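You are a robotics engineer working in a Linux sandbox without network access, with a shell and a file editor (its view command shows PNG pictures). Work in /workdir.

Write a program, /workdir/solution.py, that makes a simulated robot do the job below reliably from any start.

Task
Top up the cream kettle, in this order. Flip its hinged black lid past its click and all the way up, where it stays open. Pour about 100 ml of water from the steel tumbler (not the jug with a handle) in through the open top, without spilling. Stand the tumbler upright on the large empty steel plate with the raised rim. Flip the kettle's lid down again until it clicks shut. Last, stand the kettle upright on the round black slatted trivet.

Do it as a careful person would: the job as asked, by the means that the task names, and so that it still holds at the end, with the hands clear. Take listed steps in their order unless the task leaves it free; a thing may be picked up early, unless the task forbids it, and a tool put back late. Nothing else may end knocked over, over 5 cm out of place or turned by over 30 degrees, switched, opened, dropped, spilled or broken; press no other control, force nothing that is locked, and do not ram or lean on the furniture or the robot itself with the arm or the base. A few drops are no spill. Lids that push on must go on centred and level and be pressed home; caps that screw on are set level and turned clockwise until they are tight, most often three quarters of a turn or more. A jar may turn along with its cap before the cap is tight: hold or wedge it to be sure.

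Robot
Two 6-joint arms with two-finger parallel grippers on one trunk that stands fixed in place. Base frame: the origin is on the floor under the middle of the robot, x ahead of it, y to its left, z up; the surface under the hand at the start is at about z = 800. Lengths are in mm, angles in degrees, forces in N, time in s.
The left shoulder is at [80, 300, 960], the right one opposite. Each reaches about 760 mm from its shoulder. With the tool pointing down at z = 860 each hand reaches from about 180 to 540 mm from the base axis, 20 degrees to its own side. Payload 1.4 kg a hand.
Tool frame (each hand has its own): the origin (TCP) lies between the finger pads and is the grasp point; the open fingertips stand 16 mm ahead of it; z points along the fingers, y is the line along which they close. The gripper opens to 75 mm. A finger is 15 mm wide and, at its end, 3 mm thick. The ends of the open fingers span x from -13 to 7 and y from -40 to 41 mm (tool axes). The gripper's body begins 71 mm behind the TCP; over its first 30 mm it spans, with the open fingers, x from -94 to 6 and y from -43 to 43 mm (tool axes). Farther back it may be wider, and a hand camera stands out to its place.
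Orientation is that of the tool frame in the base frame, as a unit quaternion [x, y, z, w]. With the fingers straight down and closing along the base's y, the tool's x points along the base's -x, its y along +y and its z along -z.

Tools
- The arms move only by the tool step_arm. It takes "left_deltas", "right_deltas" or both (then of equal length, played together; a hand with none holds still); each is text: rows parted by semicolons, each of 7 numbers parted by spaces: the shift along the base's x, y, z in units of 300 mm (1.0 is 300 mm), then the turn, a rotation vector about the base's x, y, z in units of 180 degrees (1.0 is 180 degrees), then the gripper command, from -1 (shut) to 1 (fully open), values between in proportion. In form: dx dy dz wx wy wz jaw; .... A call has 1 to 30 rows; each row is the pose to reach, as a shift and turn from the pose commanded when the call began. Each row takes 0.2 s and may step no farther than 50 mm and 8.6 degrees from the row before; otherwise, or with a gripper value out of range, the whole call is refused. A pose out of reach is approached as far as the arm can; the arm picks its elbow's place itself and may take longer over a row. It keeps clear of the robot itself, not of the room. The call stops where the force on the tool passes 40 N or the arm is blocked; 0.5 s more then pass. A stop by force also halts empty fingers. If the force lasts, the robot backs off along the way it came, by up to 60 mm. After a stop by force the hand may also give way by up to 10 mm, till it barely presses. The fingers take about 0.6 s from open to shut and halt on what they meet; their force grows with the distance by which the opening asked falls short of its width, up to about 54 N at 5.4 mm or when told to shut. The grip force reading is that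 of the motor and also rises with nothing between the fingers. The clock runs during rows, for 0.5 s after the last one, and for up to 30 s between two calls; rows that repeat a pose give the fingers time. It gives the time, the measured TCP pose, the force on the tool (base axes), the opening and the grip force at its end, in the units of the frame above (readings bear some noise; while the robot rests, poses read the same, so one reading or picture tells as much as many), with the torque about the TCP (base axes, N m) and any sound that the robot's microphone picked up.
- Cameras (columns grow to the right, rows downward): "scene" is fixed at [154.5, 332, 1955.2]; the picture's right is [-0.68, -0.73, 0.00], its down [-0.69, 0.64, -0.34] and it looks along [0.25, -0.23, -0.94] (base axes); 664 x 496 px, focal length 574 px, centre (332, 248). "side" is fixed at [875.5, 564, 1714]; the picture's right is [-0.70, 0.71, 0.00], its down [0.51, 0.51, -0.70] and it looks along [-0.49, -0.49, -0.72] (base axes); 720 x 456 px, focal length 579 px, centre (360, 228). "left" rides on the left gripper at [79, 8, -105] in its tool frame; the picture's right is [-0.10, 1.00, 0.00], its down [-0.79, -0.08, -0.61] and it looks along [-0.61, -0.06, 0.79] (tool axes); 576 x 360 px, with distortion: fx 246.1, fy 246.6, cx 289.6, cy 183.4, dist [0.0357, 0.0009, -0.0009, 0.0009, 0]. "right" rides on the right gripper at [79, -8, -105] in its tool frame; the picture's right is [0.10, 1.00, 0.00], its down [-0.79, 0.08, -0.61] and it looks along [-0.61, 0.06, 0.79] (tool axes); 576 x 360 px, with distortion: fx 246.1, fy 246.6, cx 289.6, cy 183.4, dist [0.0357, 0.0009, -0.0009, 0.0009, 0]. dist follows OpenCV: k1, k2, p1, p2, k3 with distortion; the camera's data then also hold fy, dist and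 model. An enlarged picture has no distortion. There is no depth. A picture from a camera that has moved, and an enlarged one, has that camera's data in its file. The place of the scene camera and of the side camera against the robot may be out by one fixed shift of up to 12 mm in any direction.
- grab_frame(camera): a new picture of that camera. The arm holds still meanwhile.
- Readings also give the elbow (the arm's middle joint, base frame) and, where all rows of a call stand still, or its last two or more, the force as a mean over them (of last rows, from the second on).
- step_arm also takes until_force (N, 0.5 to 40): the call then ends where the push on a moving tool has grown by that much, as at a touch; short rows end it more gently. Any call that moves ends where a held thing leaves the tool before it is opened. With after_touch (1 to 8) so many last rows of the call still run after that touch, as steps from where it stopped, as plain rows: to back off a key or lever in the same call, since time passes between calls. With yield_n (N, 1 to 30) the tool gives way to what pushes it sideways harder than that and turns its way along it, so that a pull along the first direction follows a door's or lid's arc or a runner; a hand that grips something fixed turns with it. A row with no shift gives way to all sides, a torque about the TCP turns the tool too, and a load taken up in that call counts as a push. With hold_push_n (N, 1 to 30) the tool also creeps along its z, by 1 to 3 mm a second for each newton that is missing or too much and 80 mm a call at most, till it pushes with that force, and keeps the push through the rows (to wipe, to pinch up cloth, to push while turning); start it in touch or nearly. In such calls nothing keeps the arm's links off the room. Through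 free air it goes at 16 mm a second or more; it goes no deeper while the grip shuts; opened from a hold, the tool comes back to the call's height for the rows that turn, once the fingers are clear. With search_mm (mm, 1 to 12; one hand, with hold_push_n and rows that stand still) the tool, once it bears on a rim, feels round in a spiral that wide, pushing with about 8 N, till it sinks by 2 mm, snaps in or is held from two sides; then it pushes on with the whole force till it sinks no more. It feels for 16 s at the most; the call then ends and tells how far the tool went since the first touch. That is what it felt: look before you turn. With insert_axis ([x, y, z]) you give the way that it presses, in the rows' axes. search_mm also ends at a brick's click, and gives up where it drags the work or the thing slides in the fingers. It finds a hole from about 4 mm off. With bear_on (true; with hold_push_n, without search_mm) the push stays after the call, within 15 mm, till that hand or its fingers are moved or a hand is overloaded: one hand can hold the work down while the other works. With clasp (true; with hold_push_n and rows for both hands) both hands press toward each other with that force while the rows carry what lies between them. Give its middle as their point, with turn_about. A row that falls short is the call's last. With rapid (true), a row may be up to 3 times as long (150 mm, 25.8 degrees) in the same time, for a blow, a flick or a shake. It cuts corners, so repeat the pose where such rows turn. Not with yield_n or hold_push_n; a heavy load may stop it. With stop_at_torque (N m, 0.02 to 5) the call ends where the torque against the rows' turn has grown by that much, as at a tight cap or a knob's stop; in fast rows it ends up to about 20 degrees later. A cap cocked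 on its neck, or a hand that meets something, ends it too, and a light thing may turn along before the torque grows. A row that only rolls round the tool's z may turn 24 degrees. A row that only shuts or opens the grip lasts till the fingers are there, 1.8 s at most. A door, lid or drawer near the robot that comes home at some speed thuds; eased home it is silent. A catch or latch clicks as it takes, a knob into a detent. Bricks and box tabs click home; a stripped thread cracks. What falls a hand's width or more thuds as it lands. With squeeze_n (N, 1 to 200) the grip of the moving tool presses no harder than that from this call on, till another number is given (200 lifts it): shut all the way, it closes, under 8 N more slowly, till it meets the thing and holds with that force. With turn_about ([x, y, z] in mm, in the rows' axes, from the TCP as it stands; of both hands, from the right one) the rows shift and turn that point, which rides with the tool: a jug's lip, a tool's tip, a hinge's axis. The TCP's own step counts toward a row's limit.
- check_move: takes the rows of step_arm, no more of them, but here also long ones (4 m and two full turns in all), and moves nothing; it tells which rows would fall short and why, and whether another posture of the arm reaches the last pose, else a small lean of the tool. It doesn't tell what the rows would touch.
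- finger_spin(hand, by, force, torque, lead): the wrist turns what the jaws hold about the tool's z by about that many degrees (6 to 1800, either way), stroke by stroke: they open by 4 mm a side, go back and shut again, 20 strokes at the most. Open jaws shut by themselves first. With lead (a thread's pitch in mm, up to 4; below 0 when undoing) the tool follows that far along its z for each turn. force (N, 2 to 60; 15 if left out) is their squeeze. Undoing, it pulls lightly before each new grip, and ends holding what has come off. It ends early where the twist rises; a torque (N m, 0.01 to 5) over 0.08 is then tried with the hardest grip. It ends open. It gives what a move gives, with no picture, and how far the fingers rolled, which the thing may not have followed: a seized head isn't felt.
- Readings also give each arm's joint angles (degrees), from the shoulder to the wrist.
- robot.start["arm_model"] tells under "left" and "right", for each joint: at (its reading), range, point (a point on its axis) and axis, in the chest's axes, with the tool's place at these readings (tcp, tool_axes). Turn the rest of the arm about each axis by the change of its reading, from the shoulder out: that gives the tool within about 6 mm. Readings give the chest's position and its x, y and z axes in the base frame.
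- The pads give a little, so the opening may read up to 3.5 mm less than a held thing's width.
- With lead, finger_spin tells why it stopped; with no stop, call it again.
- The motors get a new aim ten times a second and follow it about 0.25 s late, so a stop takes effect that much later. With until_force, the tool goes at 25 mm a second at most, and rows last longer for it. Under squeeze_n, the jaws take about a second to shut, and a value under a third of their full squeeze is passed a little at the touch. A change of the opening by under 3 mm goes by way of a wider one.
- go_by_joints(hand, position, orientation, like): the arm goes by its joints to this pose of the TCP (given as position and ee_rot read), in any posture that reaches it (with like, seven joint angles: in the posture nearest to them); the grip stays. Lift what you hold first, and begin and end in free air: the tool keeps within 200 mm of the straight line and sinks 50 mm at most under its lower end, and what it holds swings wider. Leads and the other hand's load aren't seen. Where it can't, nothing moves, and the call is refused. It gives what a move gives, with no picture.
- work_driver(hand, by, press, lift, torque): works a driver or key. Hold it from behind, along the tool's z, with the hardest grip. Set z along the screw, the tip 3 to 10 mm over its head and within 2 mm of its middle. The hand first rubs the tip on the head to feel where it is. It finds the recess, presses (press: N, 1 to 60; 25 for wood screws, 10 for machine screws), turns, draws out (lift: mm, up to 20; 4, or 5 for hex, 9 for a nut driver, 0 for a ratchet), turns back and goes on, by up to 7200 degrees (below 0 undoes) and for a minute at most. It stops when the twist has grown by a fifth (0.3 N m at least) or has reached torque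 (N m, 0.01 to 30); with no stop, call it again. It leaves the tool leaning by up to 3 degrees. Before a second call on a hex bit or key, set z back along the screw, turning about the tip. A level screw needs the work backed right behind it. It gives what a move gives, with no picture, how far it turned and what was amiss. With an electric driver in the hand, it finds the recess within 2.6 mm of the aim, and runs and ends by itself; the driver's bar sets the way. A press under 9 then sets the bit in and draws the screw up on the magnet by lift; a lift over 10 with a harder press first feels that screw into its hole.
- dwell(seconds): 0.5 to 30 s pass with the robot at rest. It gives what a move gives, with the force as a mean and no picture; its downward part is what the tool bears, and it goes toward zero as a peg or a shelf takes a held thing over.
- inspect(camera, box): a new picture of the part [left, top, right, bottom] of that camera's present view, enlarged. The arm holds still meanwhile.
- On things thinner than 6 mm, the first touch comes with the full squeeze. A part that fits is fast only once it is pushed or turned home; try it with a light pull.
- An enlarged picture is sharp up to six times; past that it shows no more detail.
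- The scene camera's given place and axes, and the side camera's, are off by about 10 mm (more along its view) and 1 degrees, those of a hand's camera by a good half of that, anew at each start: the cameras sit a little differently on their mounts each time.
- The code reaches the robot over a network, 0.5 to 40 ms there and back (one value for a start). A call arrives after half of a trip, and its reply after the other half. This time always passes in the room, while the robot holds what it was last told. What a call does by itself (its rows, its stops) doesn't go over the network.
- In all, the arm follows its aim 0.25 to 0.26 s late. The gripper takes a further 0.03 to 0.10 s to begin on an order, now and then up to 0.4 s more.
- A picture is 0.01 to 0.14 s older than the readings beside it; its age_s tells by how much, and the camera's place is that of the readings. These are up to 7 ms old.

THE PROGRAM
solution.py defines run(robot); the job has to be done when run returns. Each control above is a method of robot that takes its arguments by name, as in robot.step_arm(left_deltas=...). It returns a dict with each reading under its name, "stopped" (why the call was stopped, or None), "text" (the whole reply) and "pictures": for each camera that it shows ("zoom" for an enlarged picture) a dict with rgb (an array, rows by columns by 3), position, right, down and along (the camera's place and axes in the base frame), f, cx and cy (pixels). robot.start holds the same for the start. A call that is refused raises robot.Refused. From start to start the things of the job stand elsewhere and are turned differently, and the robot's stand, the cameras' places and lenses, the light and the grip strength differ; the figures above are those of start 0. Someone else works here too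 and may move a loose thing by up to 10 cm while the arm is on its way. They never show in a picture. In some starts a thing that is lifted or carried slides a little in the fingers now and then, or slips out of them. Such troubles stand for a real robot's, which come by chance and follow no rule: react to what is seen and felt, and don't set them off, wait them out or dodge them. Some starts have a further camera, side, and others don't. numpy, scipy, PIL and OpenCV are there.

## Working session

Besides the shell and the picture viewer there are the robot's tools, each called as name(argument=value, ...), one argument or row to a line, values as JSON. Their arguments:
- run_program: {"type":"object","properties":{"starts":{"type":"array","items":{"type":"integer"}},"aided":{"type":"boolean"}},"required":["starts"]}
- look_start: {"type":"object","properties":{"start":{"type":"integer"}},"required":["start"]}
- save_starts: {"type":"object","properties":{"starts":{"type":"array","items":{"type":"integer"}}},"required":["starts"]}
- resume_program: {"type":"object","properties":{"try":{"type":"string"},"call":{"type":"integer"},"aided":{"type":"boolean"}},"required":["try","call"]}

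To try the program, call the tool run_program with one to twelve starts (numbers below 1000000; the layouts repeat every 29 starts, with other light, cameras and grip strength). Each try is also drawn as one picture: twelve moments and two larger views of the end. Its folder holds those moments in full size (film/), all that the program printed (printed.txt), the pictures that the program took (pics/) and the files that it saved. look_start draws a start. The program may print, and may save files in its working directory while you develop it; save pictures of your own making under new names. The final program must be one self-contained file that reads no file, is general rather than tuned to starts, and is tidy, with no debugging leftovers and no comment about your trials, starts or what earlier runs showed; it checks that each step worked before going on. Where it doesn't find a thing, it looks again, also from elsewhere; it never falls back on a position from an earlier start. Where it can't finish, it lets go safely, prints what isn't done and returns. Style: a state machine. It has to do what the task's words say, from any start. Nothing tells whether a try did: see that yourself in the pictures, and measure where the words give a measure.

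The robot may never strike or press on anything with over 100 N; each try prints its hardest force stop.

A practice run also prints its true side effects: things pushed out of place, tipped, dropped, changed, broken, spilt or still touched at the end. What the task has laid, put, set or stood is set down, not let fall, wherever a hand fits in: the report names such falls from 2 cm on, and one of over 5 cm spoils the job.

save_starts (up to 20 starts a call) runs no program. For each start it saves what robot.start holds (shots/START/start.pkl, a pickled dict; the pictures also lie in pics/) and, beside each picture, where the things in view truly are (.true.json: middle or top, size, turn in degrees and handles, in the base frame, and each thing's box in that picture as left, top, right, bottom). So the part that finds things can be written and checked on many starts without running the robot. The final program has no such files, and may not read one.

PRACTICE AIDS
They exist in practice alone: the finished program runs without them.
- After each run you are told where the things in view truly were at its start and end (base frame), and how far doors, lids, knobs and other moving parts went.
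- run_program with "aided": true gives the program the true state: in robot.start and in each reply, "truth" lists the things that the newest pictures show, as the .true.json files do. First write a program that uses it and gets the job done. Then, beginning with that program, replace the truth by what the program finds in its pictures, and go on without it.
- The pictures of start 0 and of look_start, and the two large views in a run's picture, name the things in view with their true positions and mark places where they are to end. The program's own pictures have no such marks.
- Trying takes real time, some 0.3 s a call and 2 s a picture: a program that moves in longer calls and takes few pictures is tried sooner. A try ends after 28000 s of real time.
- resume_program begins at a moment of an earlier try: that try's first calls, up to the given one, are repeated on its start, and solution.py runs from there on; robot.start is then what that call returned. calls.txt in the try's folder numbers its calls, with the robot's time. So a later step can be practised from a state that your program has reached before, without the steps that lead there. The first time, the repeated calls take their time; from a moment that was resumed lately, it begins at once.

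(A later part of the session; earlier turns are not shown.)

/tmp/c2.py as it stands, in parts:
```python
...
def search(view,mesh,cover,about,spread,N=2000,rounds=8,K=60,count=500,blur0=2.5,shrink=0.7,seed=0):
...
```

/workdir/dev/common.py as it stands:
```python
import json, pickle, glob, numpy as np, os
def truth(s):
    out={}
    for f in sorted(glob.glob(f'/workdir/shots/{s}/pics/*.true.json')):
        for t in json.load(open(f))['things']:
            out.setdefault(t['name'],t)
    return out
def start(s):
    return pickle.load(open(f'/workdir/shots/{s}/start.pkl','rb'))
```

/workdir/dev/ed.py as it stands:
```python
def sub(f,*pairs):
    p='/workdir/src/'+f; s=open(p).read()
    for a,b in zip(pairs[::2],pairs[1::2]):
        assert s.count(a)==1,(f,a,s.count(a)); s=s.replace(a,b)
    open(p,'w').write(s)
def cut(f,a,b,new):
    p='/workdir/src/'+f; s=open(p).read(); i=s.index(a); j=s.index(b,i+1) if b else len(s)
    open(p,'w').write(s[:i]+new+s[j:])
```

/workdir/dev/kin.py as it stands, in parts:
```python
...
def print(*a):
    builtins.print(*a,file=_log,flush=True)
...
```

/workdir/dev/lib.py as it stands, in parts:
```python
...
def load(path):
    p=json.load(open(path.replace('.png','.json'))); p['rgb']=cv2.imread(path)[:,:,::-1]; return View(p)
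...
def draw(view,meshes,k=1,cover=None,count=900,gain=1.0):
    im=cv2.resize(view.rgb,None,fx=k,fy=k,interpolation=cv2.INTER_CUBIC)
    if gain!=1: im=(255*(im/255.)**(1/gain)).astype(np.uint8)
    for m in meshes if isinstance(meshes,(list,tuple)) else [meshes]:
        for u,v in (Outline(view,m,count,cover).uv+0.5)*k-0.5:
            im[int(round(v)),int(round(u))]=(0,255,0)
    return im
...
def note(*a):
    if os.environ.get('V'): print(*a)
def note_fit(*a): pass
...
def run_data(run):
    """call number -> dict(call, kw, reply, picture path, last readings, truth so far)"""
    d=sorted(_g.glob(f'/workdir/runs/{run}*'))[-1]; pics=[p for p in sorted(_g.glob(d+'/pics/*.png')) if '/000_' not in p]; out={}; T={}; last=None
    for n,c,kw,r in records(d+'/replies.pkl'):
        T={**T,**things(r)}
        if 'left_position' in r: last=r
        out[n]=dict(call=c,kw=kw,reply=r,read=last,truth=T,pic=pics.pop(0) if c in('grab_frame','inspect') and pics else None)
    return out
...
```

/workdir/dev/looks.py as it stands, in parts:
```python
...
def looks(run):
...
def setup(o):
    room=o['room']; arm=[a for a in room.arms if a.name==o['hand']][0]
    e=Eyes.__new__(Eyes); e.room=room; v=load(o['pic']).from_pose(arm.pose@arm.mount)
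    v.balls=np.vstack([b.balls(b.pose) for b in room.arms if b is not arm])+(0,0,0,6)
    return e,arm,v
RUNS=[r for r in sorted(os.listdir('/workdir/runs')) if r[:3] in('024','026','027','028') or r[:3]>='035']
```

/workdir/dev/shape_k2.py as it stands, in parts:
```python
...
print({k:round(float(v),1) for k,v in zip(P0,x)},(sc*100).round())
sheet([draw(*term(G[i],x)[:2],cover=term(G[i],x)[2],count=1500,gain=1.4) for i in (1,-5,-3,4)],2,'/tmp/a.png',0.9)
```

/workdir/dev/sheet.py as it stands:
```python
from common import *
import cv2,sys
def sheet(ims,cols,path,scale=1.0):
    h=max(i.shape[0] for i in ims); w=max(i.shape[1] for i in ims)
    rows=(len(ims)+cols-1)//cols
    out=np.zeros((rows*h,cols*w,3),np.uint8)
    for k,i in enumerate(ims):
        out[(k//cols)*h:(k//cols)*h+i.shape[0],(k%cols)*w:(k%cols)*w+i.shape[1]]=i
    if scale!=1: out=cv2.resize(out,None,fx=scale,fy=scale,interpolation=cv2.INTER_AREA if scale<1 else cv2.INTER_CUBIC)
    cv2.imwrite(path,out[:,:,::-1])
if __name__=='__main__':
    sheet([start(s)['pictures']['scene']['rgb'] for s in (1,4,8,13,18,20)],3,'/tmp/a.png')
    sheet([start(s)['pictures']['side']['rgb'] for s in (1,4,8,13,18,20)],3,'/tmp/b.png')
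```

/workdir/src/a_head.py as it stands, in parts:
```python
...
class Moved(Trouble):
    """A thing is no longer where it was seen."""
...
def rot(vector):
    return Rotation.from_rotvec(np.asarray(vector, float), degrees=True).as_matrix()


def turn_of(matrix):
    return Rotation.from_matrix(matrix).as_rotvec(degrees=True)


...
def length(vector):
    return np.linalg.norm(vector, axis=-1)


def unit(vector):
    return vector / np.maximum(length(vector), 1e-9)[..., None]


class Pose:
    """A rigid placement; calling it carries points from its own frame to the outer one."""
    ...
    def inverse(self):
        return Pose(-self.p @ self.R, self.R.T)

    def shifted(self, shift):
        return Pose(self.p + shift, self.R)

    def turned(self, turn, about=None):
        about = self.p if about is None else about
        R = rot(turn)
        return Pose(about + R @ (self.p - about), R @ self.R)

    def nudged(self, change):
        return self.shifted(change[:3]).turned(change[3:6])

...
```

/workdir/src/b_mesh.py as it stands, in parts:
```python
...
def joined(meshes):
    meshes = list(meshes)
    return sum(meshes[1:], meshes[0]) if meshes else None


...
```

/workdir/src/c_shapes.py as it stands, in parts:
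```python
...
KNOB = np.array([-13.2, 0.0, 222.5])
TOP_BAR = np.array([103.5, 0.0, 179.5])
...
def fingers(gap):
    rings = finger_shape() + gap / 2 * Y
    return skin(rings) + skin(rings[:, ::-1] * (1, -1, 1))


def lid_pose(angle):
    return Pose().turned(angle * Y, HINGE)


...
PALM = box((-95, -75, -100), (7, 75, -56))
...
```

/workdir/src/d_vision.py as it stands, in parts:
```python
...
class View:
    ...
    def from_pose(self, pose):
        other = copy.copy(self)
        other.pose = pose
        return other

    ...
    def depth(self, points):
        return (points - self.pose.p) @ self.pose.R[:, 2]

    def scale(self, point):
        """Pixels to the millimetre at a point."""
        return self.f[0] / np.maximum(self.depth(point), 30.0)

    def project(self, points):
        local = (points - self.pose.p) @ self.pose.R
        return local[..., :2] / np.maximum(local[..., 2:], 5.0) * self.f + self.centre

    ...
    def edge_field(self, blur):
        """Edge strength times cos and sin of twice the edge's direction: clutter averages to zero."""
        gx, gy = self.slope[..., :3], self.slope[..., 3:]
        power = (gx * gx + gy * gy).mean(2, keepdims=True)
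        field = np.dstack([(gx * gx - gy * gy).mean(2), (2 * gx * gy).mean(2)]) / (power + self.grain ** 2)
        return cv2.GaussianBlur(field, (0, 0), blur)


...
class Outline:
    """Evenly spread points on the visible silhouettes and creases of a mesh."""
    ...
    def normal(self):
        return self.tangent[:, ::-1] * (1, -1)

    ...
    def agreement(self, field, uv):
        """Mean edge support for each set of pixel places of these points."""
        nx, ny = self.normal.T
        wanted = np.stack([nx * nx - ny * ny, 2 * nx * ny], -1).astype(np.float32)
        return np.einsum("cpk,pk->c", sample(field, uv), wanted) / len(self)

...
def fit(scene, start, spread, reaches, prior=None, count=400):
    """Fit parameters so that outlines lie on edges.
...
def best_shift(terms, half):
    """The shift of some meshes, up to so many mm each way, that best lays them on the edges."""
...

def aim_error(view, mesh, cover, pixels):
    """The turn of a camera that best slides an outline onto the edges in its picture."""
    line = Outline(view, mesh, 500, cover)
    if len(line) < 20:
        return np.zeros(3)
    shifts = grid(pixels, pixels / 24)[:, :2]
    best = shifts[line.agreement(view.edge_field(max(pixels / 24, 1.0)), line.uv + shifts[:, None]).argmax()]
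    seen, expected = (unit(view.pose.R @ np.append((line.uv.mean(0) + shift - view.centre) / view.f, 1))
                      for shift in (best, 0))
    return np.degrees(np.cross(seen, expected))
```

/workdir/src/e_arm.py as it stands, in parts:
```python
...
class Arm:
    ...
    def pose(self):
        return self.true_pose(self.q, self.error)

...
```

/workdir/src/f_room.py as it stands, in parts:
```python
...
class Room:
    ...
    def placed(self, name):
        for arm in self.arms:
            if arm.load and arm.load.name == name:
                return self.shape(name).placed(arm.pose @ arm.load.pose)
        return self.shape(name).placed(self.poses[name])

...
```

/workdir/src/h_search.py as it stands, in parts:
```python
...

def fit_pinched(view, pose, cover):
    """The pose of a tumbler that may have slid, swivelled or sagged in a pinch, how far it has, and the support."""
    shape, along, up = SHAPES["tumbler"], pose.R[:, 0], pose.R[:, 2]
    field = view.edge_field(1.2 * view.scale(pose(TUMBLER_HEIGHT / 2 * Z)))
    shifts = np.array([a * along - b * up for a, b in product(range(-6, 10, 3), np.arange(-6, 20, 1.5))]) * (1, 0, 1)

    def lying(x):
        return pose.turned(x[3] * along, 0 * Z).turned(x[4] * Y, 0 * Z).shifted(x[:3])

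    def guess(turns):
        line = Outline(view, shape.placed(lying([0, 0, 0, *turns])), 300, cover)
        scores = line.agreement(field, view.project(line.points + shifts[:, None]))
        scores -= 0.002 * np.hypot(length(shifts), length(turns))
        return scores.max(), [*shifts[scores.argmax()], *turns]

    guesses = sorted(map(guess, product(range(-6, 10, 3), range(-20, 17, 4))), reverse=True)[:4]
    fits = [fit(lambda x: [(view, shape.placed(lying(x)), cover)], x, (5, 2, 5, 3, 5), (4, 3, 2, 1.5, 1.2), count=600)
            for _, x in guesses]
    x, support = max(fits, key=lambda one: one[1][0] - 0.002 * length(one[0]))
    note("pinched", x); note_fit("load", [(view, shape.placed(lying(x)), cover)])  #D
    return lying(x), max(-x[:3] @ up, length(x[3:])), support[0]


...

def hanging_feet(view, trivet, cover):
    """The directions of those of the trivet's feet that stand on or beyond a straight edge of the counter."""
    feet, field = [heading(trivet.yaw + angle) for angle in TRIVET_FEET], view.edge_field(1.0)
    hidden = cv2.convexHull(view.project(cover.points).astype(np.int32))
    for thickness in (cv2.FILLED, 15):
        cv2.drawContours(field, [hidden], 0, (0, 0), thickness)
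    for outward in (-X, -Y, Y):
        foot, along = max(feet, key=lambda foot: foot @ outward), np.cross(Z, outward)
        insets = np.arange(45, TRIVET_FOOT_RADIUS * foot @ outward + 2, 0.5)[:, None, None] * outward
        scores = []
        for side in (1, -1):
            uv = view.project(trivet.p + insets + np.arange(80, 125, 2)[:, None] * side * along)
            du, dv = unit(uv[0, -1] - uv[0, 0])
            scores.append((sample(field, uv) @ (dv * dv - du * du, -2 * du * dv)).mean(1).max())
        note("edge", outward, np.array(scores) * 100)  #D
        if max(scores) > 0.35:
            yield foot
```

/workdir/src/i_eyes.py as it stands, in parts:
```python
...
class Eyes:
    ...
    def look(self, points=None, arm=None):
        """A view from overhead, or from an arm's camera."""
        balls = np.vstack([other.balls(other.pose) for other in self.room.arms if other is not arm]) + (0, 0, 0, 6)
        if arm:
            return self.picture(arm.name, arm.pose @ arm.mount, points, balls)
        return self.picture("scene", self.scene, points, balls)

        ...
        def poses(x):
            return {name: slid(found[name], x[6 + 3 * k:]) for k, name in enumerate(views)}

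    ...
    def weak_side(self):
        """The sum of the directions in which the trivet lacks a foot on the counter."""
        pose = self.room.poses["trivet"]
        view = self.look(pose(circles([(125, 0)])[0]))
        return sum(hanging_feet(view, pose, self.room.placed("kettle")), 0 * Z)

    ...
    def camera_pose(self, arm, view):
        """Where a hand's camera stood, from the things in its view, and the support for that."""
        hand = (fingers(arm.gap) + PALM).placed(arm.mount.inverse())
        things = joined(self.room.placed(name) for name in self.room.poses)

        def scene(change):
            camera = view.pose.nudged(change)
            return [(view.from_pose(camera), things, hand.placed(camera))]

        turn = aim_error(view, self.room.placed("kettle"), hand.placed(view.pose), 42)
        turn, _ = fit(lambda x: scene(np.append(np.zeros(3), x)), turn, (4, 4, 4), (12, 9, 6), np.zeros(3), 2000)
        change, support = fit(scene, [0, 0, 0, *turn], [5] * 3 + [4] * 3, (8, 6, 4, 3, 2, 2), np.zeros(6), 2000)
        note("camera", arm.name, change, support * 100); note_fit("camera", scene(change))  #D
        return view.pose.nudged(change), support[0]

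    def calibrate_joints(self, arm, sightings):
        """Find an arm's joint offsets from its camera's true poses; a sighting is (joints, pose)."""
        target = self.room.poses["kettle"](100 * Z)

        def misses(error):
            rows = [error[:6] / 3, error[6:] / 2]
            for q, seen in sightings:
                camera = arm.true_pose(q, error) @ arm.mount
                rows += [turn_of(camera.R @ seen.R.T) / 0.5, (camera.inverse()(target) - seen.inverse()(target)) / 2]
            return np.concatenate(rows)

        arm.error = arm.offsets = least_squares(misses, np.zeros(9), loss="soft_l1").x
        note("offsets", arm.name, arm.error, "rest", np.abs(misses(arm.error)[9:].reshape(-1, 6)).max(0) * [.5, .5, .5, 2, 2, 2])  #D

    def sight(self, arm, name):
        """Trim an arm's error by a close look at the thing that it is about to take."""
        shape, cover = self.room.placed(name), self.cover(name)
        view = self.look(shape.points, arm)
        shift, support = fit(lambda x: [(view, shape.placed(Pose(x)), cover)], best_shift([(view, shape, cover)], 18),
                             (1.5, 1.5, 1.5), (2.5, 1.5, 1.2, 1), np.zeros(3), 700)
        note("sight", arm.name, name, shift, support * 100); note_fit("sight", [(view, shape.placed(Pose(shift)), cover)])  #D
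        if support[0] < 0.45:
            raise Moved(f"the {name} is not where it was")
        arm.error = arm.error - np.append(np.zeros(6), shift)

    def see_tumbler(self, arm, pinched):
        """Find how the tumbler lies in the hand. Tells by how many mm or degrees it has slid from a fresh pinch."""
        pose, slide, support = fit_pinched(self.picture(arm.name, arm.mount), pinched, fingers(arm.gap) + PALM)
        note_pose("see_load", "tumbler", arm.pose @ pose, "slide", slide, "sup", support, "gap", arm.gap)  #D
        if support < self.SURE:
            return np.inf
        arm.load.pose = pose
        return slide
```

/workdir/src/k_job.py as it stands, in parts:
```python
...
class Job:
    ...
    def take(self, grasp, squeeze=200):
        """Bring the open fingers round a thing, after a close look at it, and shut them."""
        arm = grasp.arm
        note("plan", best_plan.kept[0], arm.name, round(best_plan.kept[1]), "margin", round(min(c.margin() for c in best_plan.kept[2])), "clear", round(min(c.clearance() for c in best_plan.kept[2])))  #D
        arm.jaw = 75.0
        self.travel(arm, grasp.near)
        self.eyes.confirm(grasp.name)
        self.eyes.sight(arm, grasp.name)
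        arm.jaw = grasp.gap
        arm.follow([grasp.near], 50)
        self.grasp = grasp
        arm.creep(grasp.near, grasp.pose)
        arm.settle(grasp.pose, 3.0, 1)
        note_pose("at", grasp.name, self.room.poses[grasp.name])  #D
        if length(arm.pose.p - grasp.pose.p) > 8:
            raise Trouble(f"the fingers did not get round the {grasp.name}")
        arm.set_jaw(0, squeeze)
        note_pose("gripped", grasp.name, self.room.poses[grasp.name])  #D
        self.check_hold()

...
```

```bash
cd /workdir/dev; cat > /tmp/c3.py <<'E'
from looks import *
seen={}
for r in RUNS: seen[r.split('_')[1]]=r
new=pickle.load(open('/tmp/new.pkl','rb')); ref=pickle.load(open('/tmp/ref.pkl','rb'))
import lib
for r in seen.values():
    L=[o for o in looks(r) if o['kind']=='camera']
    for h in('left','right'):
        S=[];sup=[]
        for o in L:
            if o['hand']!=h: continue
            e,arm,v=setup(o); b=max(new[r,o['n']],ref[r,o['n']],key=lambda x:x[0]); S.append((arm.q,v.pose.nudged(b[1]))); sup+=[(int(o['old'][1][0]),int(100*new[r,o['n']][0]),int(100*b[0]))]
        lib.note=lambda *a:print(r[4:],*a[1:],sup); e.calibrate_joints(arm,S)
E
./py /tmp/c3.py | sed -E 's/ +/ /g'
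```

```text
start0 left [ 0.5 1.1 -0.6 1.7 -1. 2.5 1.4 -1.8 0.3] rest [0.4 0.2 0.1 1.1 2.2 2.6] [(69, 71, 72), (60, 70, 70), (63, 67, 67)]
start0 right [ 0.4 -0.7 -0.1 -1.5 -0.3 -0.3 -2.6 -1.1 -0.1] rest [0.2 0.1 0.8 0.3 1.5 3.8] [(71, 73, 76), (63, 64, 65), (62, 76, 77)]
start1 left [-1.8 5.9 -6. 2.8 2.1 -2.3 0.3 -2. 1.2] rest [ 1.1 0.8 2.2 8.6 15.1 14.2] [(68, 40, 40), (64, 39, 39), (56, 28, 34)]
start1 right [-4.2 -2.7 4.2 -0.6 1.1 -0.2 0.7 -1.2 -0.5] rest [0.9 1.5 4.4 2.1 1.3 7.3] [(55, 46, 46), (60, 30, 30), (57, 44, 44)]
start14 left [ 0.3 -0.2 -0.3 -2.1 1. 1.2 -7. -0.4 -0.2] rest [0.4 0.6 0.8 1.8 3. 2.5] [(79, 77, 80), (70, 71, 71), (63, 63, 64)]
start14 right [-0.2 -1.5 0.5 -1.6 -0.5 2.7 -2.3 -0.3 -0.2] rest [0.6 0.4 3.6 1.2 1.2 3.6] [(75, 74, 75), (63, 72, 72), (51, 72, 72)]
start20 left [-0.4 1.5 -1.4 1.8 -3. 1. 0.3 -0.9 0.5] rest [0.4 0.2 0.6 0.4 1.3 0.7] [(79, 77, 81), (73, 75, 75), (55, 67, 67)]
start20 right [-0.3 -0.6 -0.1 -1.4 -1.3 -3.1 -3.1 -0.1 -0.2] rest [0.2 0.3 1. 0.2 1.8 3.3] [(64, 64, 70), (61, 69, 70), (70, 71, 72)]
start28 left [ 0.3 0.3 0.2 0.4 -0.8 2.8 0.6 -1.6 0.1] rest [0.6 1. 0.5 0.6 2.6 1.6] [(71, 72, 73), (60, 63, 66), (47, 70, 70)]
start28 right [-0.3 -0.5 0.4 -1.1 0.7 4. -4. 0.2 -0.2] rest [0.2 0.6 0.3 0.6 1. 1.8] [(68, 70, 70), (75, 75, 75), (49, 77, 78)]
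start8 left [-0.5 -0.5 -0.1 -1.4 -0. -2.6 -3.7 0.9 -0.3] rest [0.3 0.5 0.4 1.3 2.3 6.6] [(70, 68, 70), (76, 74, 74), (68, 67, 67)]
start8 right [-0.6 0.7 -0.4 1.7 0.3 2.3 2.3 0.3 0.2] rest [0.1 0.2 0.3 0.6 0.5 3.5] [(67, 75, 75), (79, 79, 79), (56, 74, 75)]
start17 left [ 0.2 0.5 -0.5 0.7 0.4 3.1 -0.2 -1.3 0.2] rest [0.7 1. 0.5 2.1 1.2 0.9] [(86, 86, 87), (73, 74, 74), (63, 72, 72)]
start17 right [-1.1 0.6 0.2 1. -1.4 -1. 1.8 0.6 0.1] rest [0.7 0.4 0.1 0.7 0.9 3.7] [(65, 67, 68), (71, 71, 71), (68, 67, 67)]Traceback (most recent call last):
  File "/tmp/c3.py", line 13, in <module>
    lib.note=lambda *a:print(r[4:],*a[1:],sup); e.calibrate_joints(arm,S)
                                                ~~~~~~~~~~~~~~~~~~^^^^^^^
  File "/workdir/src/i_eyes.py", line 188, in calibrate_joints
    note("offsets", arm.name, arm.error, "rest", np.abs(misses(arm.error)[9:].reshape(-1, 6)).max(0) * [.5, .5, .5, 2, 2, 2])  #D
                                                 ~~~~~~~~~~~~~~~~~~~~~~~~~~~~~~~~~~~~~~~~~~~~~~~~^^^
    return umr_maximum(a, axis, None, out, keepdims, initial, where)
ValueError: zero-size array to reduction operation maximum which has no identity
```

```bash
cd /workdir/dev; grep mount ../runs/035_start1/log.txt; sed -i "s/\\\\\[(\[-\\\\d. \]+)\\\\\]/\\\\[([-+e\\\\d. ]+)\\\\]/; s/'026','027'/'026'/" looks.py; grep -n findall looks.py | cut -c60-200; cat ed.py
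cat > /tmp/e1.py <<'E'
from ed import *
sub('d_vision','''def aim_error(''','''def search(view, mesh, cover, about, spread):
    """The shift and the turn about a point that best lay a mesh on the edges: the best tries breed ever nearer ones."""
    line, dice, best = Outline(view, mesh, 1000, cover), np.random.default_rng(0), np.zeros((1, 6))
    for share in 0.7 ** np.arange(8 if len(line) > 20 else 0):
        tries = dice.choice(best, 1500) + share * dice.normal(size=(1500, 6)) * spread
        points = (line.points - about) @ rot(-tries[:, 3:]) + about + tries[:, None, :3]
        scores = line.agreement(view.edge_field(max(2.5 * share * view.scale(about), 0.9)), view.project(points))
        best = tries[np.argsort(-scores)[:40]]
    return best[0]


def aim_error(''')
cut('i_eyes','''        hand = (fingers(arm.gap) + PALM).placed(arm.mount.inverse())''','''    def calibrate_joints''','''        hand = (fingers(arm.gap) + PALM).placed(arm.pose)
        things = joined(self.room.placed(name) for name in self.room.poses)
        view = view.from_pose(view.pose.turned(aim_error(view, self.room.placed("kettle"), hand, 42)))
        motion, support = fit_freely(view, things, hand, self.room.poses["kettle"](100 * Z), 4.0, 2.0)
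        note("camera", arm.name, motion.p, np.array([support * 100])); note_fit("camera", [(view, things.placed(motion), hand)])  #D
        return motion.inverse() @ view.pose, support

''')
sub('h_search','''def fit_pinched(''','''def fit_freely(view, mesh, cover, about, shift, turn):
    """The motion, of about so many mm and degrees round a point, that lays a mesh on the edges, and its support."""
    def motion(x):
        return Pose().turned(x[3:], about).shifted(x[:3])

    spread = np.repeat((shift, turn), 3)
    x, support = fit(lambda x: [(view, mesh.placed(motion(x)), cover)], search(view, mesh, cover, about, spread),
                     spread / 2, np.array([1.5, 1, 1]) * view.depth(about) / 180, count=1200)
    return motion(x), support[0]


def fit_pinched(''')
E
./py /tmp/e1.py
cat > /tmp/c4.py <<'E'
from looks import *
from multiprocessing import Pool
import lib
def cal(r):
    L=looks(r); err={}; txt=[]
    for h in('left','right'):
        S=[];sup=[]
        for o in L:
            if o['hand']!=h or o['kind']!='camera': continue
            e,arm,v=setup(o); p,s=e.camera_pose(arm,v); S.append((arm.q,p)); sup+=[int(100*s)]
        lib.note=lambda *a:txt.append(f'{r} {a[1]} {a[2]} {a[4]} {sup}'); e.calibrate_joints(arm,S); lib.note=lambda*a:0; err[h]=arm.error
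    return err,txt
if __name__=='__main__':
    R=Pool(2).map(cal,RUNS); pickle.dump({r:x[0] for r,x in zip(RUNS,R)},open('/tmp/cal.pkl','wb'))
    for x in R[-6:]: print(*x[1],sep='\n')
E
export OMP_NUM_THREADS=1 OPENBLAS_NUM_THREADS=1; ./py /tmp/c4.py | sed -E 's/ +/ /g'
```

```text
[6 10s] mount [ 6.  -2.6  0.2  0.1  0.1 -0.2] [95.4 88.4]
[10 14s] mount [  9.   -0.6 -13.3  -0.   -0.   -0.1] [95.7 93.5]
 x in re.findall(r'\[([-+e\d. ]+)\]',t)]
def sub(f,*pairs):
    p='/workdir/src/'+f; s=open(p).read()
    for a,b in zip(pairs[::2],pairs[1::2]):
        assert s.count(a)==1,(f,a,s.count(a)); s=s.replace(a,b)
    open(p,'w').write(s)
def cut(f,a,b,new):
    p='/workdir/src/'+f; s=open(p).read(); i=s.index(a); j=s.index(b,i+1) if b else len(s)
    open(p,'w').write(s[:i]+new+s[j:])Traceback (most recent call last):
  File "/tmp/e1.py", line 2, in <module>
    sub('d_vision','''def aim_error(''','''def search(view, mesh, cover, about, spread):
    ~~~^^^^^^^^^^^^^^^^^^^^^^^^^^^^^^^^^^^^^^^^^^^^^^^^^^^^^^^^^^^^^^^^^^^^^^^^^^^^^^^^^
        """The shift and the turn about a point that best lay a mesh on the edges: the best tries breed ever nearer ones."""
        ^^^^^^^^^^^^^^^^^^^^^^^^^^^^^^^^^^^^^^^^^^^^^^^^^^^^^^^^^^^^^^^^^^^^^^^^^^^^^^^^^^^^^^^^^^^^^^^^^^^^^^^^^^^^^^^^^^^^
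    ...<8 lines>...
    
    
    def aim_error(''')
    ^^^^^^^^^^^^^^^^^^
  File "/workdir/dev/ed.py", line 2, in sub
    p='/workdir/src/'+f; s=open(p).read()
                           ~~~~^^^
FileNotFoundError: [Errno 2] No such file or directory: '/workdir/src/d_vision'
multiprocessing.pool.RemoteTraceback: 
"""
Traceback (most recent call last):
  File "/tmp/c4.py", line 5, in cal
    L=looks(r); err={}; txt=[]
  File "/workdir/dev/looks.py", line 19, in looks
    if w[0] in('camera','sight') and D[n]['pic']:
                                     ~^^^
KeyError: 218
"""

The above exception was the direct cause of the following exception:

Traceback (most recent call last):
  File "/tmp/c4.py", line 14, in <module>
    R=Pool(2).map(cal,RUNS); pickle.dump({r:x[0] for r,x in zip(RUNS,R)},open('/tmp/cal.pkl','wb'))
KeyError: 218
```

```bash
cd /workdir/dev; sed -i "s|d=sorted(_g.glob(f'/workdir/runs/{run}\*'))\[-1\];|d=f'/workdir/runs/{run}'; d=d if os.path.isdir(d) else sorted(_g.glob(d+'*'))[-1];|" lib.py; sed -i "s|p='/workdir/src/'+f;|p='/workdir/src/'+f.removesuffix('.py')+'.py';|" ed.py; ./py /tmp/e1.py; sed -i 's/^PYTHONPATH/OMP_NUM_THREADS=1 OPENBLAS_NUM_THREADS=1 PYTHONPATH/' py;  ./py /tmp/c4.py 2>&1| sed -E 's/ +/ /g' | tail -12
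```

```text
035_start1 left [ 1.6 1.7 -1.2 3.1 2. 1.4 1.8 -0.2 0.5] [0.2 0.8 0.6 0.9 1.1 1.6] [68, 64, 57]
035_start1 right [-1.2 1.5 -1.4 2.8 -2. 0.2 2.4 0.3 0.6] [0.2 0.8 0.4 1.2 1.6 1.8] [59, 71, 68]
035_start10 left [ 1.6 0.8 -0.4 2.4 2.3 -0. 0.3 0.6 0.1] [0.3 0.4 0.6 0.7 0.4 1.3] [62, 69, 62]
035_start10 right [ 0.1 0.3 -0.5 0.8 1.1 0.5 1.4 1. 0.3] [0.7 0.4 0.2 2.7 1.9 4.9] [61, 67, 68]
035_start20 left [-0.4 1.5 -1.5 1.9 -3. 1. 0.3 -0.7 0.5] [0.3 0.2 0.8 0.4 1. 0.8] [77, 70, 69]
035_start20 right [-0.6 -0.7 -0. -1.6 -1.4 -3.3 -5.3 0.9 -0.1] [0.3 0.4 0.5 0.6 1.9 3.3] [70, 73, 68]
035_start27 left [ 0.5 -0.2 0.4 -0.7 1.2 -0.6 -2.4 0.6 -0.3] [0.2 0.3 1.6 1.2 1.3 4.2] [85, 73, 63]
035_start27 right [-0.2 -0.3 -0.2 -0.8 -0.8 -3.9 -4. 0.4 -0.2] [0.3 0.2 0.5 0.9 2.2 3.8] [72, 69, 66]
035_start5 left [ 1. 1. -0.6 2.4 0.5 0.7 0.9 -0.6 0.4] [0.3 0.8 0.3 0.9 1.3 1.2] [65, 64, 66]
035_start5 right [-0.3 -1.6 0.6 -2.4 -0.2 3.9 -6.3 -0.4 -0.3] [0.2 0.4 0.4 0.8 0.6 5.9] [66, 70, 73]
035_start8 left [-0.3 -0.5 0. -1.6 0. -2.4 -5.5 0.8 -0.4] [0.3 0.6 0.8 1.6 2.1 8.4] [69, 74, 65]
035_start8 right [-0.5 0.7 -0.4 1.7 0.3 2.4 2.4 -0.1 0.2] [0.2 0.2 0.3 0.7 0.6 3.5] [74, 80, 74]
```

```bash
cd /workdir/dev; cat > /tmp/c5.py <<'E'
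from looks import *
for r,h in (('035_start8','left'),('035_start5','right'),('035_start20','right'),('024_start14','left'),('035_start1','left')):
    out=[]
    for o in looks(r):
        if o['hand']!=h or o['kind']!='camera': continue
        e,arm,v=setup(o); p,s=e.camera_pose(arm,v); things=joined(e.room.placed(n) for n in e.room.poses); hand=(fingers(arm.gap)+PALM).placed(p@arm.mount.inverse())
        about=e.room.poses['kettle'](100*Z)
        def sc(x):
            w=v.from_pose(p.nudged(x[:6]).shifted((p.p-about)*x[6]/100)); w.f=v.f*(1+x[6]/100); return [(w,things,hand)]
        best=max((fit(sc,[0]*6+[k],[5]*3+[2]*3+[3],(4,3,2,2,2),count=1500) for k in(-3,0,3)),key=lambda b:b[1][0])
        out.append((round(100*s),round(100*best[1][0]),round(float(best[0][6]),1),round(float((p.p-v.pose.p)@unit(about-p.p)),1)))
    print(r,h,out,arm.mount.p)
E
./py /tmp/c5.py
```

```text
035_start8 left [(70, 69, -3.0, -9.1), (74, 79, -0.4, -3.7), (65, 69, -1.4, -8.9)] [  74.    10.6 -104.5]
035_start5 right [(66, 65, -2.3, -14.7), (70, 65, 1.5, -3.0), (73, 73, -1.2, -10.5)] [  84.    -6.3 -110.3]
035_start20 right [(71, 69, -2.9, -6.7), (73, 71, 3.1, -1.0), (69, 72, 0.3, -9.2)] [ 76.4 -15.8 -99.8]
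024_start14 left [(79, 79, 0.2, -3.9), (72, 73, -0.4, -0.1), (64, 64, -0.1, -7.8)] [ 80.6   3.7 -97.2]
035_start1 left [(68, 69, -2.3, 0.0), (64, 64, -1.4, -1.7), (58, 57, -2.3, 7.5)] [  85.9    5.  -105.4]
```

```bash
cd /workdir/dev; ./py - <<'E'
from ed import *
sub('i_eyes','error[6:] / 2]','error[6:] / 3]')
E
./py /tmp/c4.py >/dev/null; cat > /tmp/c6.py <<'E'
from looks import *
from multiprocessing import Pool
cal=pickle.load(open('/tmp/cal.pkl','rb'))
def one(o):
    for a in o['room'].arms: a.error=a.offsets=cal[o['run']][a.name]
    e,arm,v=setup(o); name=o['name']; room=e.room; P=room.poses[name]
    about=P((0,33,85)) if name=='tumbler' else P(TOP_BAR) if o['state']=='take_kettle' else (P@lid_pose(room.lid))(KNOB)
    shape,cover=room.placed(name),e.cover(name); t=time.process_time()
    b=best_shift([(v,shape,cover)],18)
    shift,sup=fit(lambda x:[(v,shape.placed(Pose(x)),cover)],b,(1.5,1.5,1.5),(2.5,1.5,1.2,1),np.zeros(3),700)
    m,s=fit_freely(v,shape.placed(Pose(b)),cover,about+b,2.5,1.2); m=m@Pose(b)
    cv2.imwrite(f"/tmp/s/{o['run']}_{o['n']}.png",draw(v,shape.placed(m),1,cover)[:,:,::-1])
    return o['run'],o['n'],o['state'],o['old'][1][0],shift,100*sup[0],m(about)-about,turn_of(m.R)@arm.pose.R,100*s
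if __name__=='__main__':
    os.makedirs('/tmp/s',exist_ok=True)
    L=[o for r in RUNS for o in looks(r) if o['kind']=='sight']; R=Pool(2).map(one,L); pickle.dump(R,open('/tmp/s.pkl','wb'))
    for st in sorted({r[2] for r in R}):
        S=[r for r in R if r[2]==st]; q=lambda k:np.percentile([r[k] for r in S],(0,10,50))
        print(st,len(S),'old',q(3),'shift-only',q(5),'free',q(8),'\n   shift mean',np.mean([r[6] for r in S],0),'sd',np.std([r[6] for r in S],0),'diff sd',np.std([r[6]-r[4] for r in S],0),'turn mean',np.mean([r[7] for r in S],0),'sd',np.std([r[7] for r in S],0))
    for r in R:
        if r[8]<58 or length(r[6]-r[4])>4 or r[0]=='035_start20' and r[1]>230: print(*r[:3],r[4],int(r[5]),r[6],r[7],int(r[8]))
E
./py /tmp/c6.py | sed -E 's/ +/ /g'
```

```text
open_lid 33 old [60. 62.2 77.6] shift-only [60.6 67.1 80. ] free [68.8 70.4 82.5] 
 shift mean [ 1. -0.5 -0.2] sd [2. 1.6 2. ] diff sd [2.1 0.5 1.2] turn mean [0.4 0.4 0.4] sd [0.5 1.5 0.5]
shut_lid 36 old [36.1 39.4 55.6] shift-only [46.3 57. 66.5] free [56.1 75.6 81.2] 
 shift mean [ 2.9 0.1 -0.8] sd [3.5 1.8 1.1] diff sd [2.1 1.2 0.6] turn mean [ 1.2 -0.2 -0.3] sd [0.5 0.7 0.4]
take_kettle 27 old [55.7 60.1 70.4] shift-only [18.7 48.8 72.5] free [66.8 71.5 75.1] 
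 shift mean [ 2.9 -4.3 -2.7] sd [3.3 7.3 5.6] diff sd [1.2 6.6 3.9] turn mean [-0.6 0.2 0.5] sd [0.8 0.4 2.1]
take_tumbler 28 old [68.8 71.1 78.3] shift-only [68.7 70.9 78. ] free [62.3 62.9 72.5] 
 shift mean [ 0.3 1.7 -2.5] sd [2.4 2. 1.1] diff sd [1.7 0.9 0.6] turn mean [-0.2 -1.9 0.2] sd [1. 0.8 0.7]
turn_kettle 71 old [59.6 67. 76.3] shift-only [11.4 54.9 79.3] free [35.1 66.7 81.5] 
 shift mean [ 1.2 -2.7 0.1] sd [3.7 7.5 2.3] diff sd [3.6 7.4 1.8] turn mean [-0.1 0.1 0.5] sd [1. 1.3 1.6]
024_start0 150 take_kettle [ 3.8 -0.7 1.1] 66 [3.6 5.1 2.2] [-1.8 -0.8 -1.1] 66
024_start1 96 open_lid [-0.9 -1.4 -0.8] 67 [ 5.3 -1.1 -3.6] [0.8 2.1 0.1] 70
024_start1 136 open_lid [-1. -1.3 -0.4] 67 [ 6.1 -1.1 -4.1] [0.9 1.6 0.2] 69
024_start1 177 open_lid [-0.8 -1.2 -0.7] 70 [ 4. -0.7 -3.2] [ 0.5 2.6 -0.2] 71
024_start1 197 open_lid [-1.1 -1. -1.4] 67 [ 3.2 -0.7 -3.5] [ 0.2 2.7 -0.3] 70
024_start14 130 shut_lid [3.2 2.2 2.6] 66 [8.2 0.4 1.8] [ 1.1 0.8 -0.3] 84
024_start20 193 shut_lid [ 3.2 -2.9 0.7] 60 [7.6 0.9 0.3] [ 1.5 -0.3 -0.3] 86
024_start28 75 take_tumbler [-1.2 1.9 -0.6] 75 [ 3.5 0.1 -2.2] [ 1.9 -1.6 1.9] 69
024_start28 112 shut_lid [-0.6 -2.5 -0.9] 56 [ 2.3 1.1 -1.7] [ 1.3 -0.6 -0.7] 82
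024_start28 149 take_kettle [ 2.3 -1.5 -1.1] 65 [ 1.7 2.5 -0.2] [-1.4 0.5 -1.2] 69
026_start4 56 open_lid [-0.1 -0. 0.6] 68 [ 3.5 -0.2 -1.6] [ 1.3 -0.8 0.9] 68
026_start8 185 shut_lid [-1.4 -0.1 0.3] 46 [-5.6 -0.1 -2.5] [ 0.5 -3.2 -1.1] 56
026_start8 231 turn_kettle [0.4 0.1 0.5] 21 [ 12.6 -28. -2.7] [-1. -0.3 6.4] 72
026_start8 251 turn_kettle [-0.2 0.3 -0. ] 18 [ 1.5 -26.6 -4. ] [2.2 2.8 5.9] 53
026_start8 269 take_kettle [ 4. -3.3 -5.8] 27 [ 6.3 -23.1 -17.3] [-2.5 -0. 5.8] 73
026_start8 302 turn_kettle [ 0.4 -0.2 0.2] 13 [ 13.5 -25.3 -3.8] [ 1.5 -2.1 6.8] 65
026_start8 323 turn_kettle [-0.7 0.3 -1.1] 12 [-14.2 -5.1 -2. ] [-1.2 -5.8 -2.2] 35
026_start8 341 take_kettle [ 4.3 -3.7 -5.5] 21 [ 5. -23.9 -17.5] [-1.6 0.1 6.3] 79
028_start28 75 take_tumbler [ 0. 1.7 -0.8] 75 [ 3.7 -0.7 -2.7] [-1.2 -2.6 -0. ] 74
028_start6 57 take_tumbler [ 0.8 -0.3 0.6] 77 [ 4.5 -2.6 -1.4] [-1.4 -1.9 -0.3] 74
035_start10 57 take_tumbler [-3.3 2.8 -0.4] 70 [ 0. 1.2 -2.7] [-1.5 -3.4 -0.6] 62
035_start20 75 take_kettle [ 2.7 -1.5 -5.2] 62 [ 7.3 -1.2 -4.7] [-1.4 -0.3 -0.9] 76
035_start20 99 turn_kettle [ 1.6 -3.3 1.1] 73 [ 5.5 -3.7 -0.7] [-1.4 3.8 -1.1] 66
035_start20 173 shut_lid [ 2.3 -4.9 -0.6] 68 [ 6.5 -1.8 -1.2] [ 1.5 -0.5 -0.5] 85
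035_start20 181 shut_lid [ 2.2 -5.1 -0.5] 63 [ 6.3 -2.1 -1. ] [ 1.3 -0.6 -0.5] 84
035_start20 189 shut_lid [ 2.2 -4.7 -0.4] 66 [ 6.4 -1.7 -1. ] [ 1.5 -0.7 -0.5] 87
035_start20 197 shut_lid [ 2.2 -4.7 -0.5] 64 [ 6.1 -1.8 -1.3] [ 1. -0.4 -0.7] 84
035_start20 205 shut_lid [ 2.6 -4.5 -0.5] 67 [ 6.5 -1.7 -1. ] [ 1.4 -0.7 -0.5] 85
035_start20 213 shut_lid [ 1.9 -5.1 -0.2] 68 [ 6.2 -2.1 -1.2] [ 1.3 -0.7 -0.6] 84
035_start20 223 shut_lid [ 2.1 -4.9 -0.9] 69 [ 6.1 -2. -1.3] [ 1.3 -0.6 -0.6] 84
035_start20 231 shut_lid [ 2.4 -4.7 -0.6] 67 [ 6.6 -1.7 -1.2] [ 1.5 -0.6 -0.4] 86
035_start20 239 shut_lid [ 2.1 -4.8 -0.4] 66 [ 6.9 -1.5 -1.2] [ 1.8 -0.7 -0.4] 87
035_start20 247 shut_lid [ 2.4 -4.9 -0.4] 66 [ 6.8 -1.9 -1.1] [ 1.8 -0.8 -0.3] 86
035_start20 257 shut_lid [ 2.1 -4.6 -0.5] 69 [ 5.9 -1.8 -1.3] [ 1. -0.5 -0.7] 84
035_start8 237 turn_kettle [-0.7 -0.4 -1.4] 11 [ -6.5 -22.8 5. ] [-4.3 3.8 2.8] 35
035_start8 255 turn_kettle [-0.8 0.4 -0.2] 17 [ 17.1 -26.9 -9.1] [-0.8 1.9 6.1] 54
035_start8 275 turn_kettle [-0.4 -0.6 0.2] 18 [ 6. -29.1 -6.2] [-0.4 4.6 3. ] 65
035_start8 293 take_kettle [ 5.3 -4.5 -6.4] 18 [ 6.4 -24. -18.8] [-2.2 0.3 6.3] 77
```

```bash
cd /workdir/dev; ./py - <<'E'
from ed import *
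cut('i_eyes','''    def sight(''','''    def see_tumbler''','''    def sight(self, grasp):
        """Trim an arm's error by a close look at the thing that it is about to take."""
        arm, shape, cover = grasp.arm, self.room.placed(grasp.name), self.cover(grasp.name)
        shift, support = fit_shift(self.look(shape.points, arm), shape, cover, grasp.pose.p)
        note("sight", arm.name, grasp.name, shift, np.array([support * 100]))  #D
        if support < 0.45:
            raise Moved(f"the {grasp.name} is not where it was")
        arm.error = arm.error - np.append(np.zeros(6), shift)

''')
sub('k_job','self.eyes.sight(arm, grasp.name)','self.eyes.sight(grasp)')
sub('h_search','''def fit_pinched(''','''def fit_shift(view, mesh, cover, point):
    """How far a point of a mesh seems to lie from where it should, and the support for that."""
    shift, support = fit(lambda x: [(view, mesh.placed(Pose(x)), cover)], best_shift([(view, mesh, cover)], 18),
                         (1.5, 1.5, 1.5), (2.5, 1.5, 1.2, 1), np.zeros(3), 700)
    motion, turned_support = fit_freely(view, mesh.placed(Pose(shift)), cover, point + shift, 2.5, 1.2)
    note_fit("sight", [(view, mesh.placed(Pose(shift)), cover)]); note("turned", support * 100, turned_support, turn_of(motion.R))  #D
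    if turned_support > support[0] + 0.1:
        return motion(point + shift) - point, turned_support - 0.1
    return shift, support[0]


def fit_pinched(''')
E
cd ..; dev/lg 035_start8 "=====|measure kettle|measure trivet|miss|weak|edge|cost" 140 | awk -F'[[ ]' '$2>=200' | grep -v "===== assess" | cut -c1-150
```

```text
[201 402s] measure kettle [507.5 -92.7 800. -47.1 0. ] lid 0.0 sup 0.83 share 1.0 TRUE [508. -93.3 800. -47. 0. -0. ]
[204 402s] measure trivet [ 470. -345.1 800. 174.7 0. ] lid 0.0 sup 0.91 share 1.0 TRUE [ 470. -345. 800. -5. 0.]
[205 402s] edge [-1. -0. -0.] [82.1 40.2]
[205 402s] edge [-0. -1. -0.] [85.9 4.8]
[205 402s] edge [0. 1. 0.] [73.8 6.3]
[205 402s] weak side [-1. -0.3 0. ]
[205 402s] carry cost 83.63 turn 0
[205 402s] ===== take_kettle
[207 415s] measure kettle [507.4 -92.9 800. -47. 0. ] lid 0.0 sup 0.8 share 0.96 TRUE [508. -93.3 800. -47. 0. -0. ]
[214 424s] measure kettle [509.6 -93.3 800. -44.6 0. ] lid 0.0 sup 0.84 share 0.79 TRUE [510.2 -94. 800. -45. 0. -0. ]
[214 424s] ===== carry_kettle
[215 424s] measure trivet [ 470. -345.1 800. 174.9 0. ] lid 0.0 sup 0.9 share 0.54 TRUE [ 470. -345. 800. -5. 0.]
[215 424s] miss [ -31.7 -243.5 18. ]
[219 435s] measure kettle [ 478.1 -332.8 818.2 -82.5 2.4] lid 0.0 sup 0.81 share 0.94 TRUE [ 478.1 -334.1 813. -82. 2. -0. ]
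[220 435s] measure trivet [ 470.1 -345.5 800. 175. 0. ] lid 0.0 sup 0.7 share 0.15 TRUE [ 470. -345. 796. -5. 2.]
[220 435s] miss [-0.2 -4. -0.2]
[224 446s] measure kettle [ 476.6 -333.2 818. -82.3 0. ] lid 0.0 sup 0.84 share 0.91 TRUE [ 477.1 -333.8 818. -82. 0. -0. ]
[225 446s] measure trivet [ 470. -345.1 800. 174.4 0. ] lid 0.0 sup 0.85 share 0.13 TRUE [ 470. -345. 800. -5. 0.]
[225 446s] miss [ 1.4 -3.6 0. ]
[231 458s] measure kettle [ 477.9 -335.4 820.3 -82.6 7.9] lid 0.0 sup 0.9 share 1.0 TRUE [ 478.8 -336.1 799. -83. 8. -0. ]
[234 458s] measure trivet [ 470. -348.5 800. 175.1 0. ] lid 0.0 sup 0.84 share 0.11 TRUE [ 470. -346. 785. -5. 8.]
[234 458s] weak side [-0.7 -1.3 0. ]
[234 458s] carry cost 134.09 turn 12
[234 458s] ===== turn_kettle
[236 469s] measure kettle [ 477.9 -335.5 820.3 -82.8 7.8] lid 0.0 sup 0.91 share 0.76 TRUE [ 478.8 -336.1 799. -83. 8. -0. ]
[249 487s] measure kettle [ 483.5 -349.7 820.2 -72.8 7.8] lid 0.0 sup 0.9 share 1.0 TRUE [ 484.1 -350.1 799. -73. 8. -0. ]
[252 487s] measure trivet [ 470.7 -347.7 800. 175. 0. ] lid 0.0 sup 0.83 share 0.19 TRUE [ 470. -346. 785. -5. 8.]
[252 487s] weak side [-0.7 -1.3 0. ]
[252 487s] carry cost 238.61 turn -198
[252 487s] ===== turn_kettle
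[254 497s] measure kettle [ 483.4 -349.7 820.2 -72.8 7.8] lid 0.0 sup 0.9 share 0.94 TRUE [ 484.1 -350.1 799. -73. 8. -0. ]
[267 518s] measure kettle [ 486.9 -361.7 818. -137.4 0. ] lid 0.0 sup 0.2 share 1.0 TRUE [ 460.6 -375.1 798. -136. 8. -0. ]
[269 518s] measure kettle [ 462.2 -373.7 820.2 -136.2 7.6] lid 0.0 sup 0.88 share 1.0 TRUE [ 460.6 -375.1 798. -136. 8. -0. ]
[272 518s] measure trivet [ 470.7 -347.8 800. 175.2 0. ] lid 0.0 sup 0.81 share 0.35 TRUE [ 470. -347. 785. -5. 8.]
[272 518s] weak side [-0.7 -1.3 0. ]
[272 518s] carry cost 98.4 turn 54
[272 518s] ===== turn_kettle
[274 536s] measure kettle [ 461.9 -373.6 817. -136.3 7.8] lid 0.0 sup 0.93 share 0.48 TRUE [ 460.6 -375.1 798. -136. 8. -0. ]
[287 556s] measure kettle [ 483.1 -368. 820.3 -85.3 7.9] lid 0.0 sup 0.89 share 1.0 TRUE [ 483. -368.6 795. -85. 8. -0. ]
[290 556s] measure trivet [ 470.7 -347.8 800. 174.8 0. ] lid 0.0 sup 0.83 share 0.34 TRUE [ 470. -346. 785. -5. 8.]
[290 556s] weak side [-0.7 -1.3 0. ]
[290 556s] carry cost 109.78 turn 0
[290 556s] ===== take_kettle
[292 564s] measure kettle [ 483.1 -368. 820.3 -85.3 7.9] lid 0.0 sup 0.88 share 1.0 TRUE [ 483. -368.6 795. -85. 8. -0. ]
[299 573s] measure kettle [ 484.1 -372.9 820.4 -83.7 7.8] lid 0.0 sup 0.85 share 0.92 TRUE [ 482.9 -374. 794. -84. 8. -0. ]
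[299 573s] ===== carry_kettle
[300 573s] measure trivet [ 470.9 -347.9 800. 175. 0. ] lid 0.0 sup 0.84 share 0.35 TRUE [ 470. -347. 785. -5. 8.]
[300 573s] miss [-14.5 54.9 -2.4]
[304 584s] measure kettle [ 478.4 -327.9 818. -71.8 0. ] lid 0.0 sup 0.69 share 0.81 TRUE [ 480.5 -332.3 818. -72. 1. -0. ]
[305 584s] measure trivet [ 470.1 -345.5 800. 174.7 0. ] lid 0.0 sup 0.63 share 0.12 TRUE [ 470. -345. 800. -5. 0.]
[305 584s] miss [-8.9 9.9 0. ]
[309 594s] measure kettle [ 466.2 -315.6 818. -66.2 0. ] lid 0.0 sup 0.87 share 0.81 TRUE [ 465.7 -317.3 818. -66. 0. -0. ]
[310 594s] measure trivet [ 470.2 -345.5 800. 174.7 0. ] lid 0.0 sup 0.73 share 0.14 TRUE [ 470. -345. 800. -5. 0.]
[310 594s] miss [ 3.4 -2.4 0. ]
[316 607s] measure kettle [ 466.8 -315. 818. -65.8 0. ] lid 0.0 sup 0.92 share 1.0 TRUE [ 467.3 -315.6 818. -66. 0. -0. ]
[319 607s] measure trivet [ 470.2 -345.4 800. 174.7 0. ] lid 0.0 sup 0.82 share 0.2 TRUE [ 470. -345. 800. -5. 0.]
[319 607s] ===== finish
```

```bash
cd /workdir/dev; ./py - <<'E'
from lib import *
D=run_data('035_start8'); sheet([cv2.imread(D[n]['pic'])[:,:,::-1] for n in (205,316)],2,'/tmp/a.png',0.8)
from ed import *
sub('h_search','def hanging_feet(view, trivet, cover):','def hanging_feet(view, trivet, cover, sides):','for outward in (-X, -Y, Y):','for outward in sides:',
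'that stand on or beyond a straight edge of the counter."""','that stand on or beyond the counter\'s edge on some sides."""')
sub('i_eyes','''        return sum(hanging_feet(view, pose, self.room.placed("kettle")), 0 * Z)''','''        outer = np.sign(pose.p[1] - self.room.poses["kettle"].p[1]) * Y
        return sum(hanging_feet(view, pose, self.room.placed("kettle"), (-X, outer)), 0 * Z)''')
E
```

```text
(no output)
```

View /tmp/a.png

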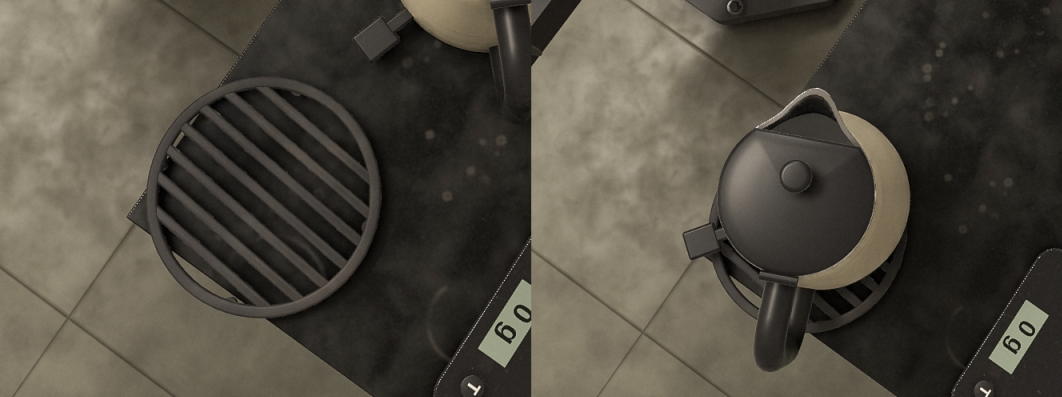

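```bash
cd /workdir; dev/lg 035 "tilted|levels" 170; dev/lg 028 "tilted" 170 | grep -v '#'
```

```text
## 035_start1
[54 109s] levels [(65.0, 0.99), (23.5, 0.58), (10.5, 0.39), (47.5, 0.35)]
[70 142s] tilted tumbler [ 726.1 -8. 1020.3 -29.6 66.5] 32.87 67.11 TRUE [690. -27. 968. 70. 64.]
[84 162s] levels [(37.0, 0.8), (63.0, 0.79), (8.0, 0.37), (18.0, 0.31)]
## 035_start10
[54 112s] levels [(65.0, 1.0), (22.0, 0.51), (26.0, 0.5), (8.0, 0.3)]
[73 137s] levels [(65.0, 0.99), (27.0, 0.47), (58.0, 0.4), (50.0, 0.27)]
[89 168s] tilted tumbler [ 721.8 34.4 1021.1 -25.8 66.3] 32.87 67.11 TRUE [683. 13. 972. -50. 64.]
[103 188s] levels [(34.0, 0.98), (71.0, 0.71), (26.0, 0.64), (42.0, 0.62)]
## 035_start20
[135 302s] levels [(65.0, 0.99), (25.0, 0.69), (9.5, 0.51), (50.5, 0.12)]
[152 344s] tilted tumbler [ 676.8 -52.6 1041.7 -35.2 67.6] 32.87 67.11 TRUE [630. -63. 988. -81. 68.]
[166 364s] levels [(29.0, 0.79), (61.0, 0.75), (11.0, 0.2), (21.5, -0.09)]
## 035_start27
[108 246s] levels [(63.5, 1.0), (31.5, 0.64), (39.0, 0.62), (89.5, -0.0)]
[124 278s] tilted tumbler [ 641.9 -66.4 1045.5 -48.1 68.8] 34.28 68.11 TRUE [592. -73. 993. 79. 69.]
[140 299s] levels [(27.0, 0.98), (71.0, 0.64), (89.5, -0.38), (8.0, -0.49)]
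## 035_start5
[72 168s] levels [(65.0, 0.99), (13.5, 0.63), (43.0, 0.39), (19.0, 0.1)]
[88 200s] tilted tumbler [ 663.8 -71.3 1048.3 -46.5 67.8] 32.87 67.11 TRUE [619. -90. 994. -43. 68.]
[102 221s] levels [(28.0, 0.88), (56.5, 0.69), (8.0, 0.42), (46.0, 0.19)]
## 035_start8
[109 259s] levels [(65.0, 0.99), (12.5, 0.66), (44.0, 0.37), (26.5, 0.27)]
[132 287s] levels [(65.0, 0.94), (12.5, 0.69), (45.5, 0.29), (26.0, 0.18)]
[148 318s] tilted tumbler [ 618.3 -48.7 1040.1 -37.2 67.3] 32.87 67.11 TRUE [ 573. -63. 1003. -72. 68.]
[162 338s] levels [(30.0, 0.91), (56.0, 0.76), (8.0, 0.47), (11.5, 0.14)]
[72 125s] tilted tumbler [ 718.1 41.6 1028.5 -33.7 66.5] 32.87 67.11 TRUE [684. 17. 986. -57. 65.]
[108 207s] tilted tumbler [ 612.8 47.3 1030.1 -44.8 67.1] 32.87 67.11 TRUE [ 578. 18. 987. -125. 67.]
[90 164s] tilted tumbler [ 548.2 34.3 1034. -40. 67.2] 32.87 67.11 TRUE [514. 2. 988. 122. 69.]
[90 168s] tilted tumbler [ 576.5 44.2 1026.2 -37.7 67.7] 33.82 67.77 TRUE [548. 9. 973. 113. 67.]
[72 129s] tilted tumbler [ 663.2 61.5 1040.1 -40.3 66.8] 32.87 67.11 TRUE [627. 35. 994. 120. 67.]
```

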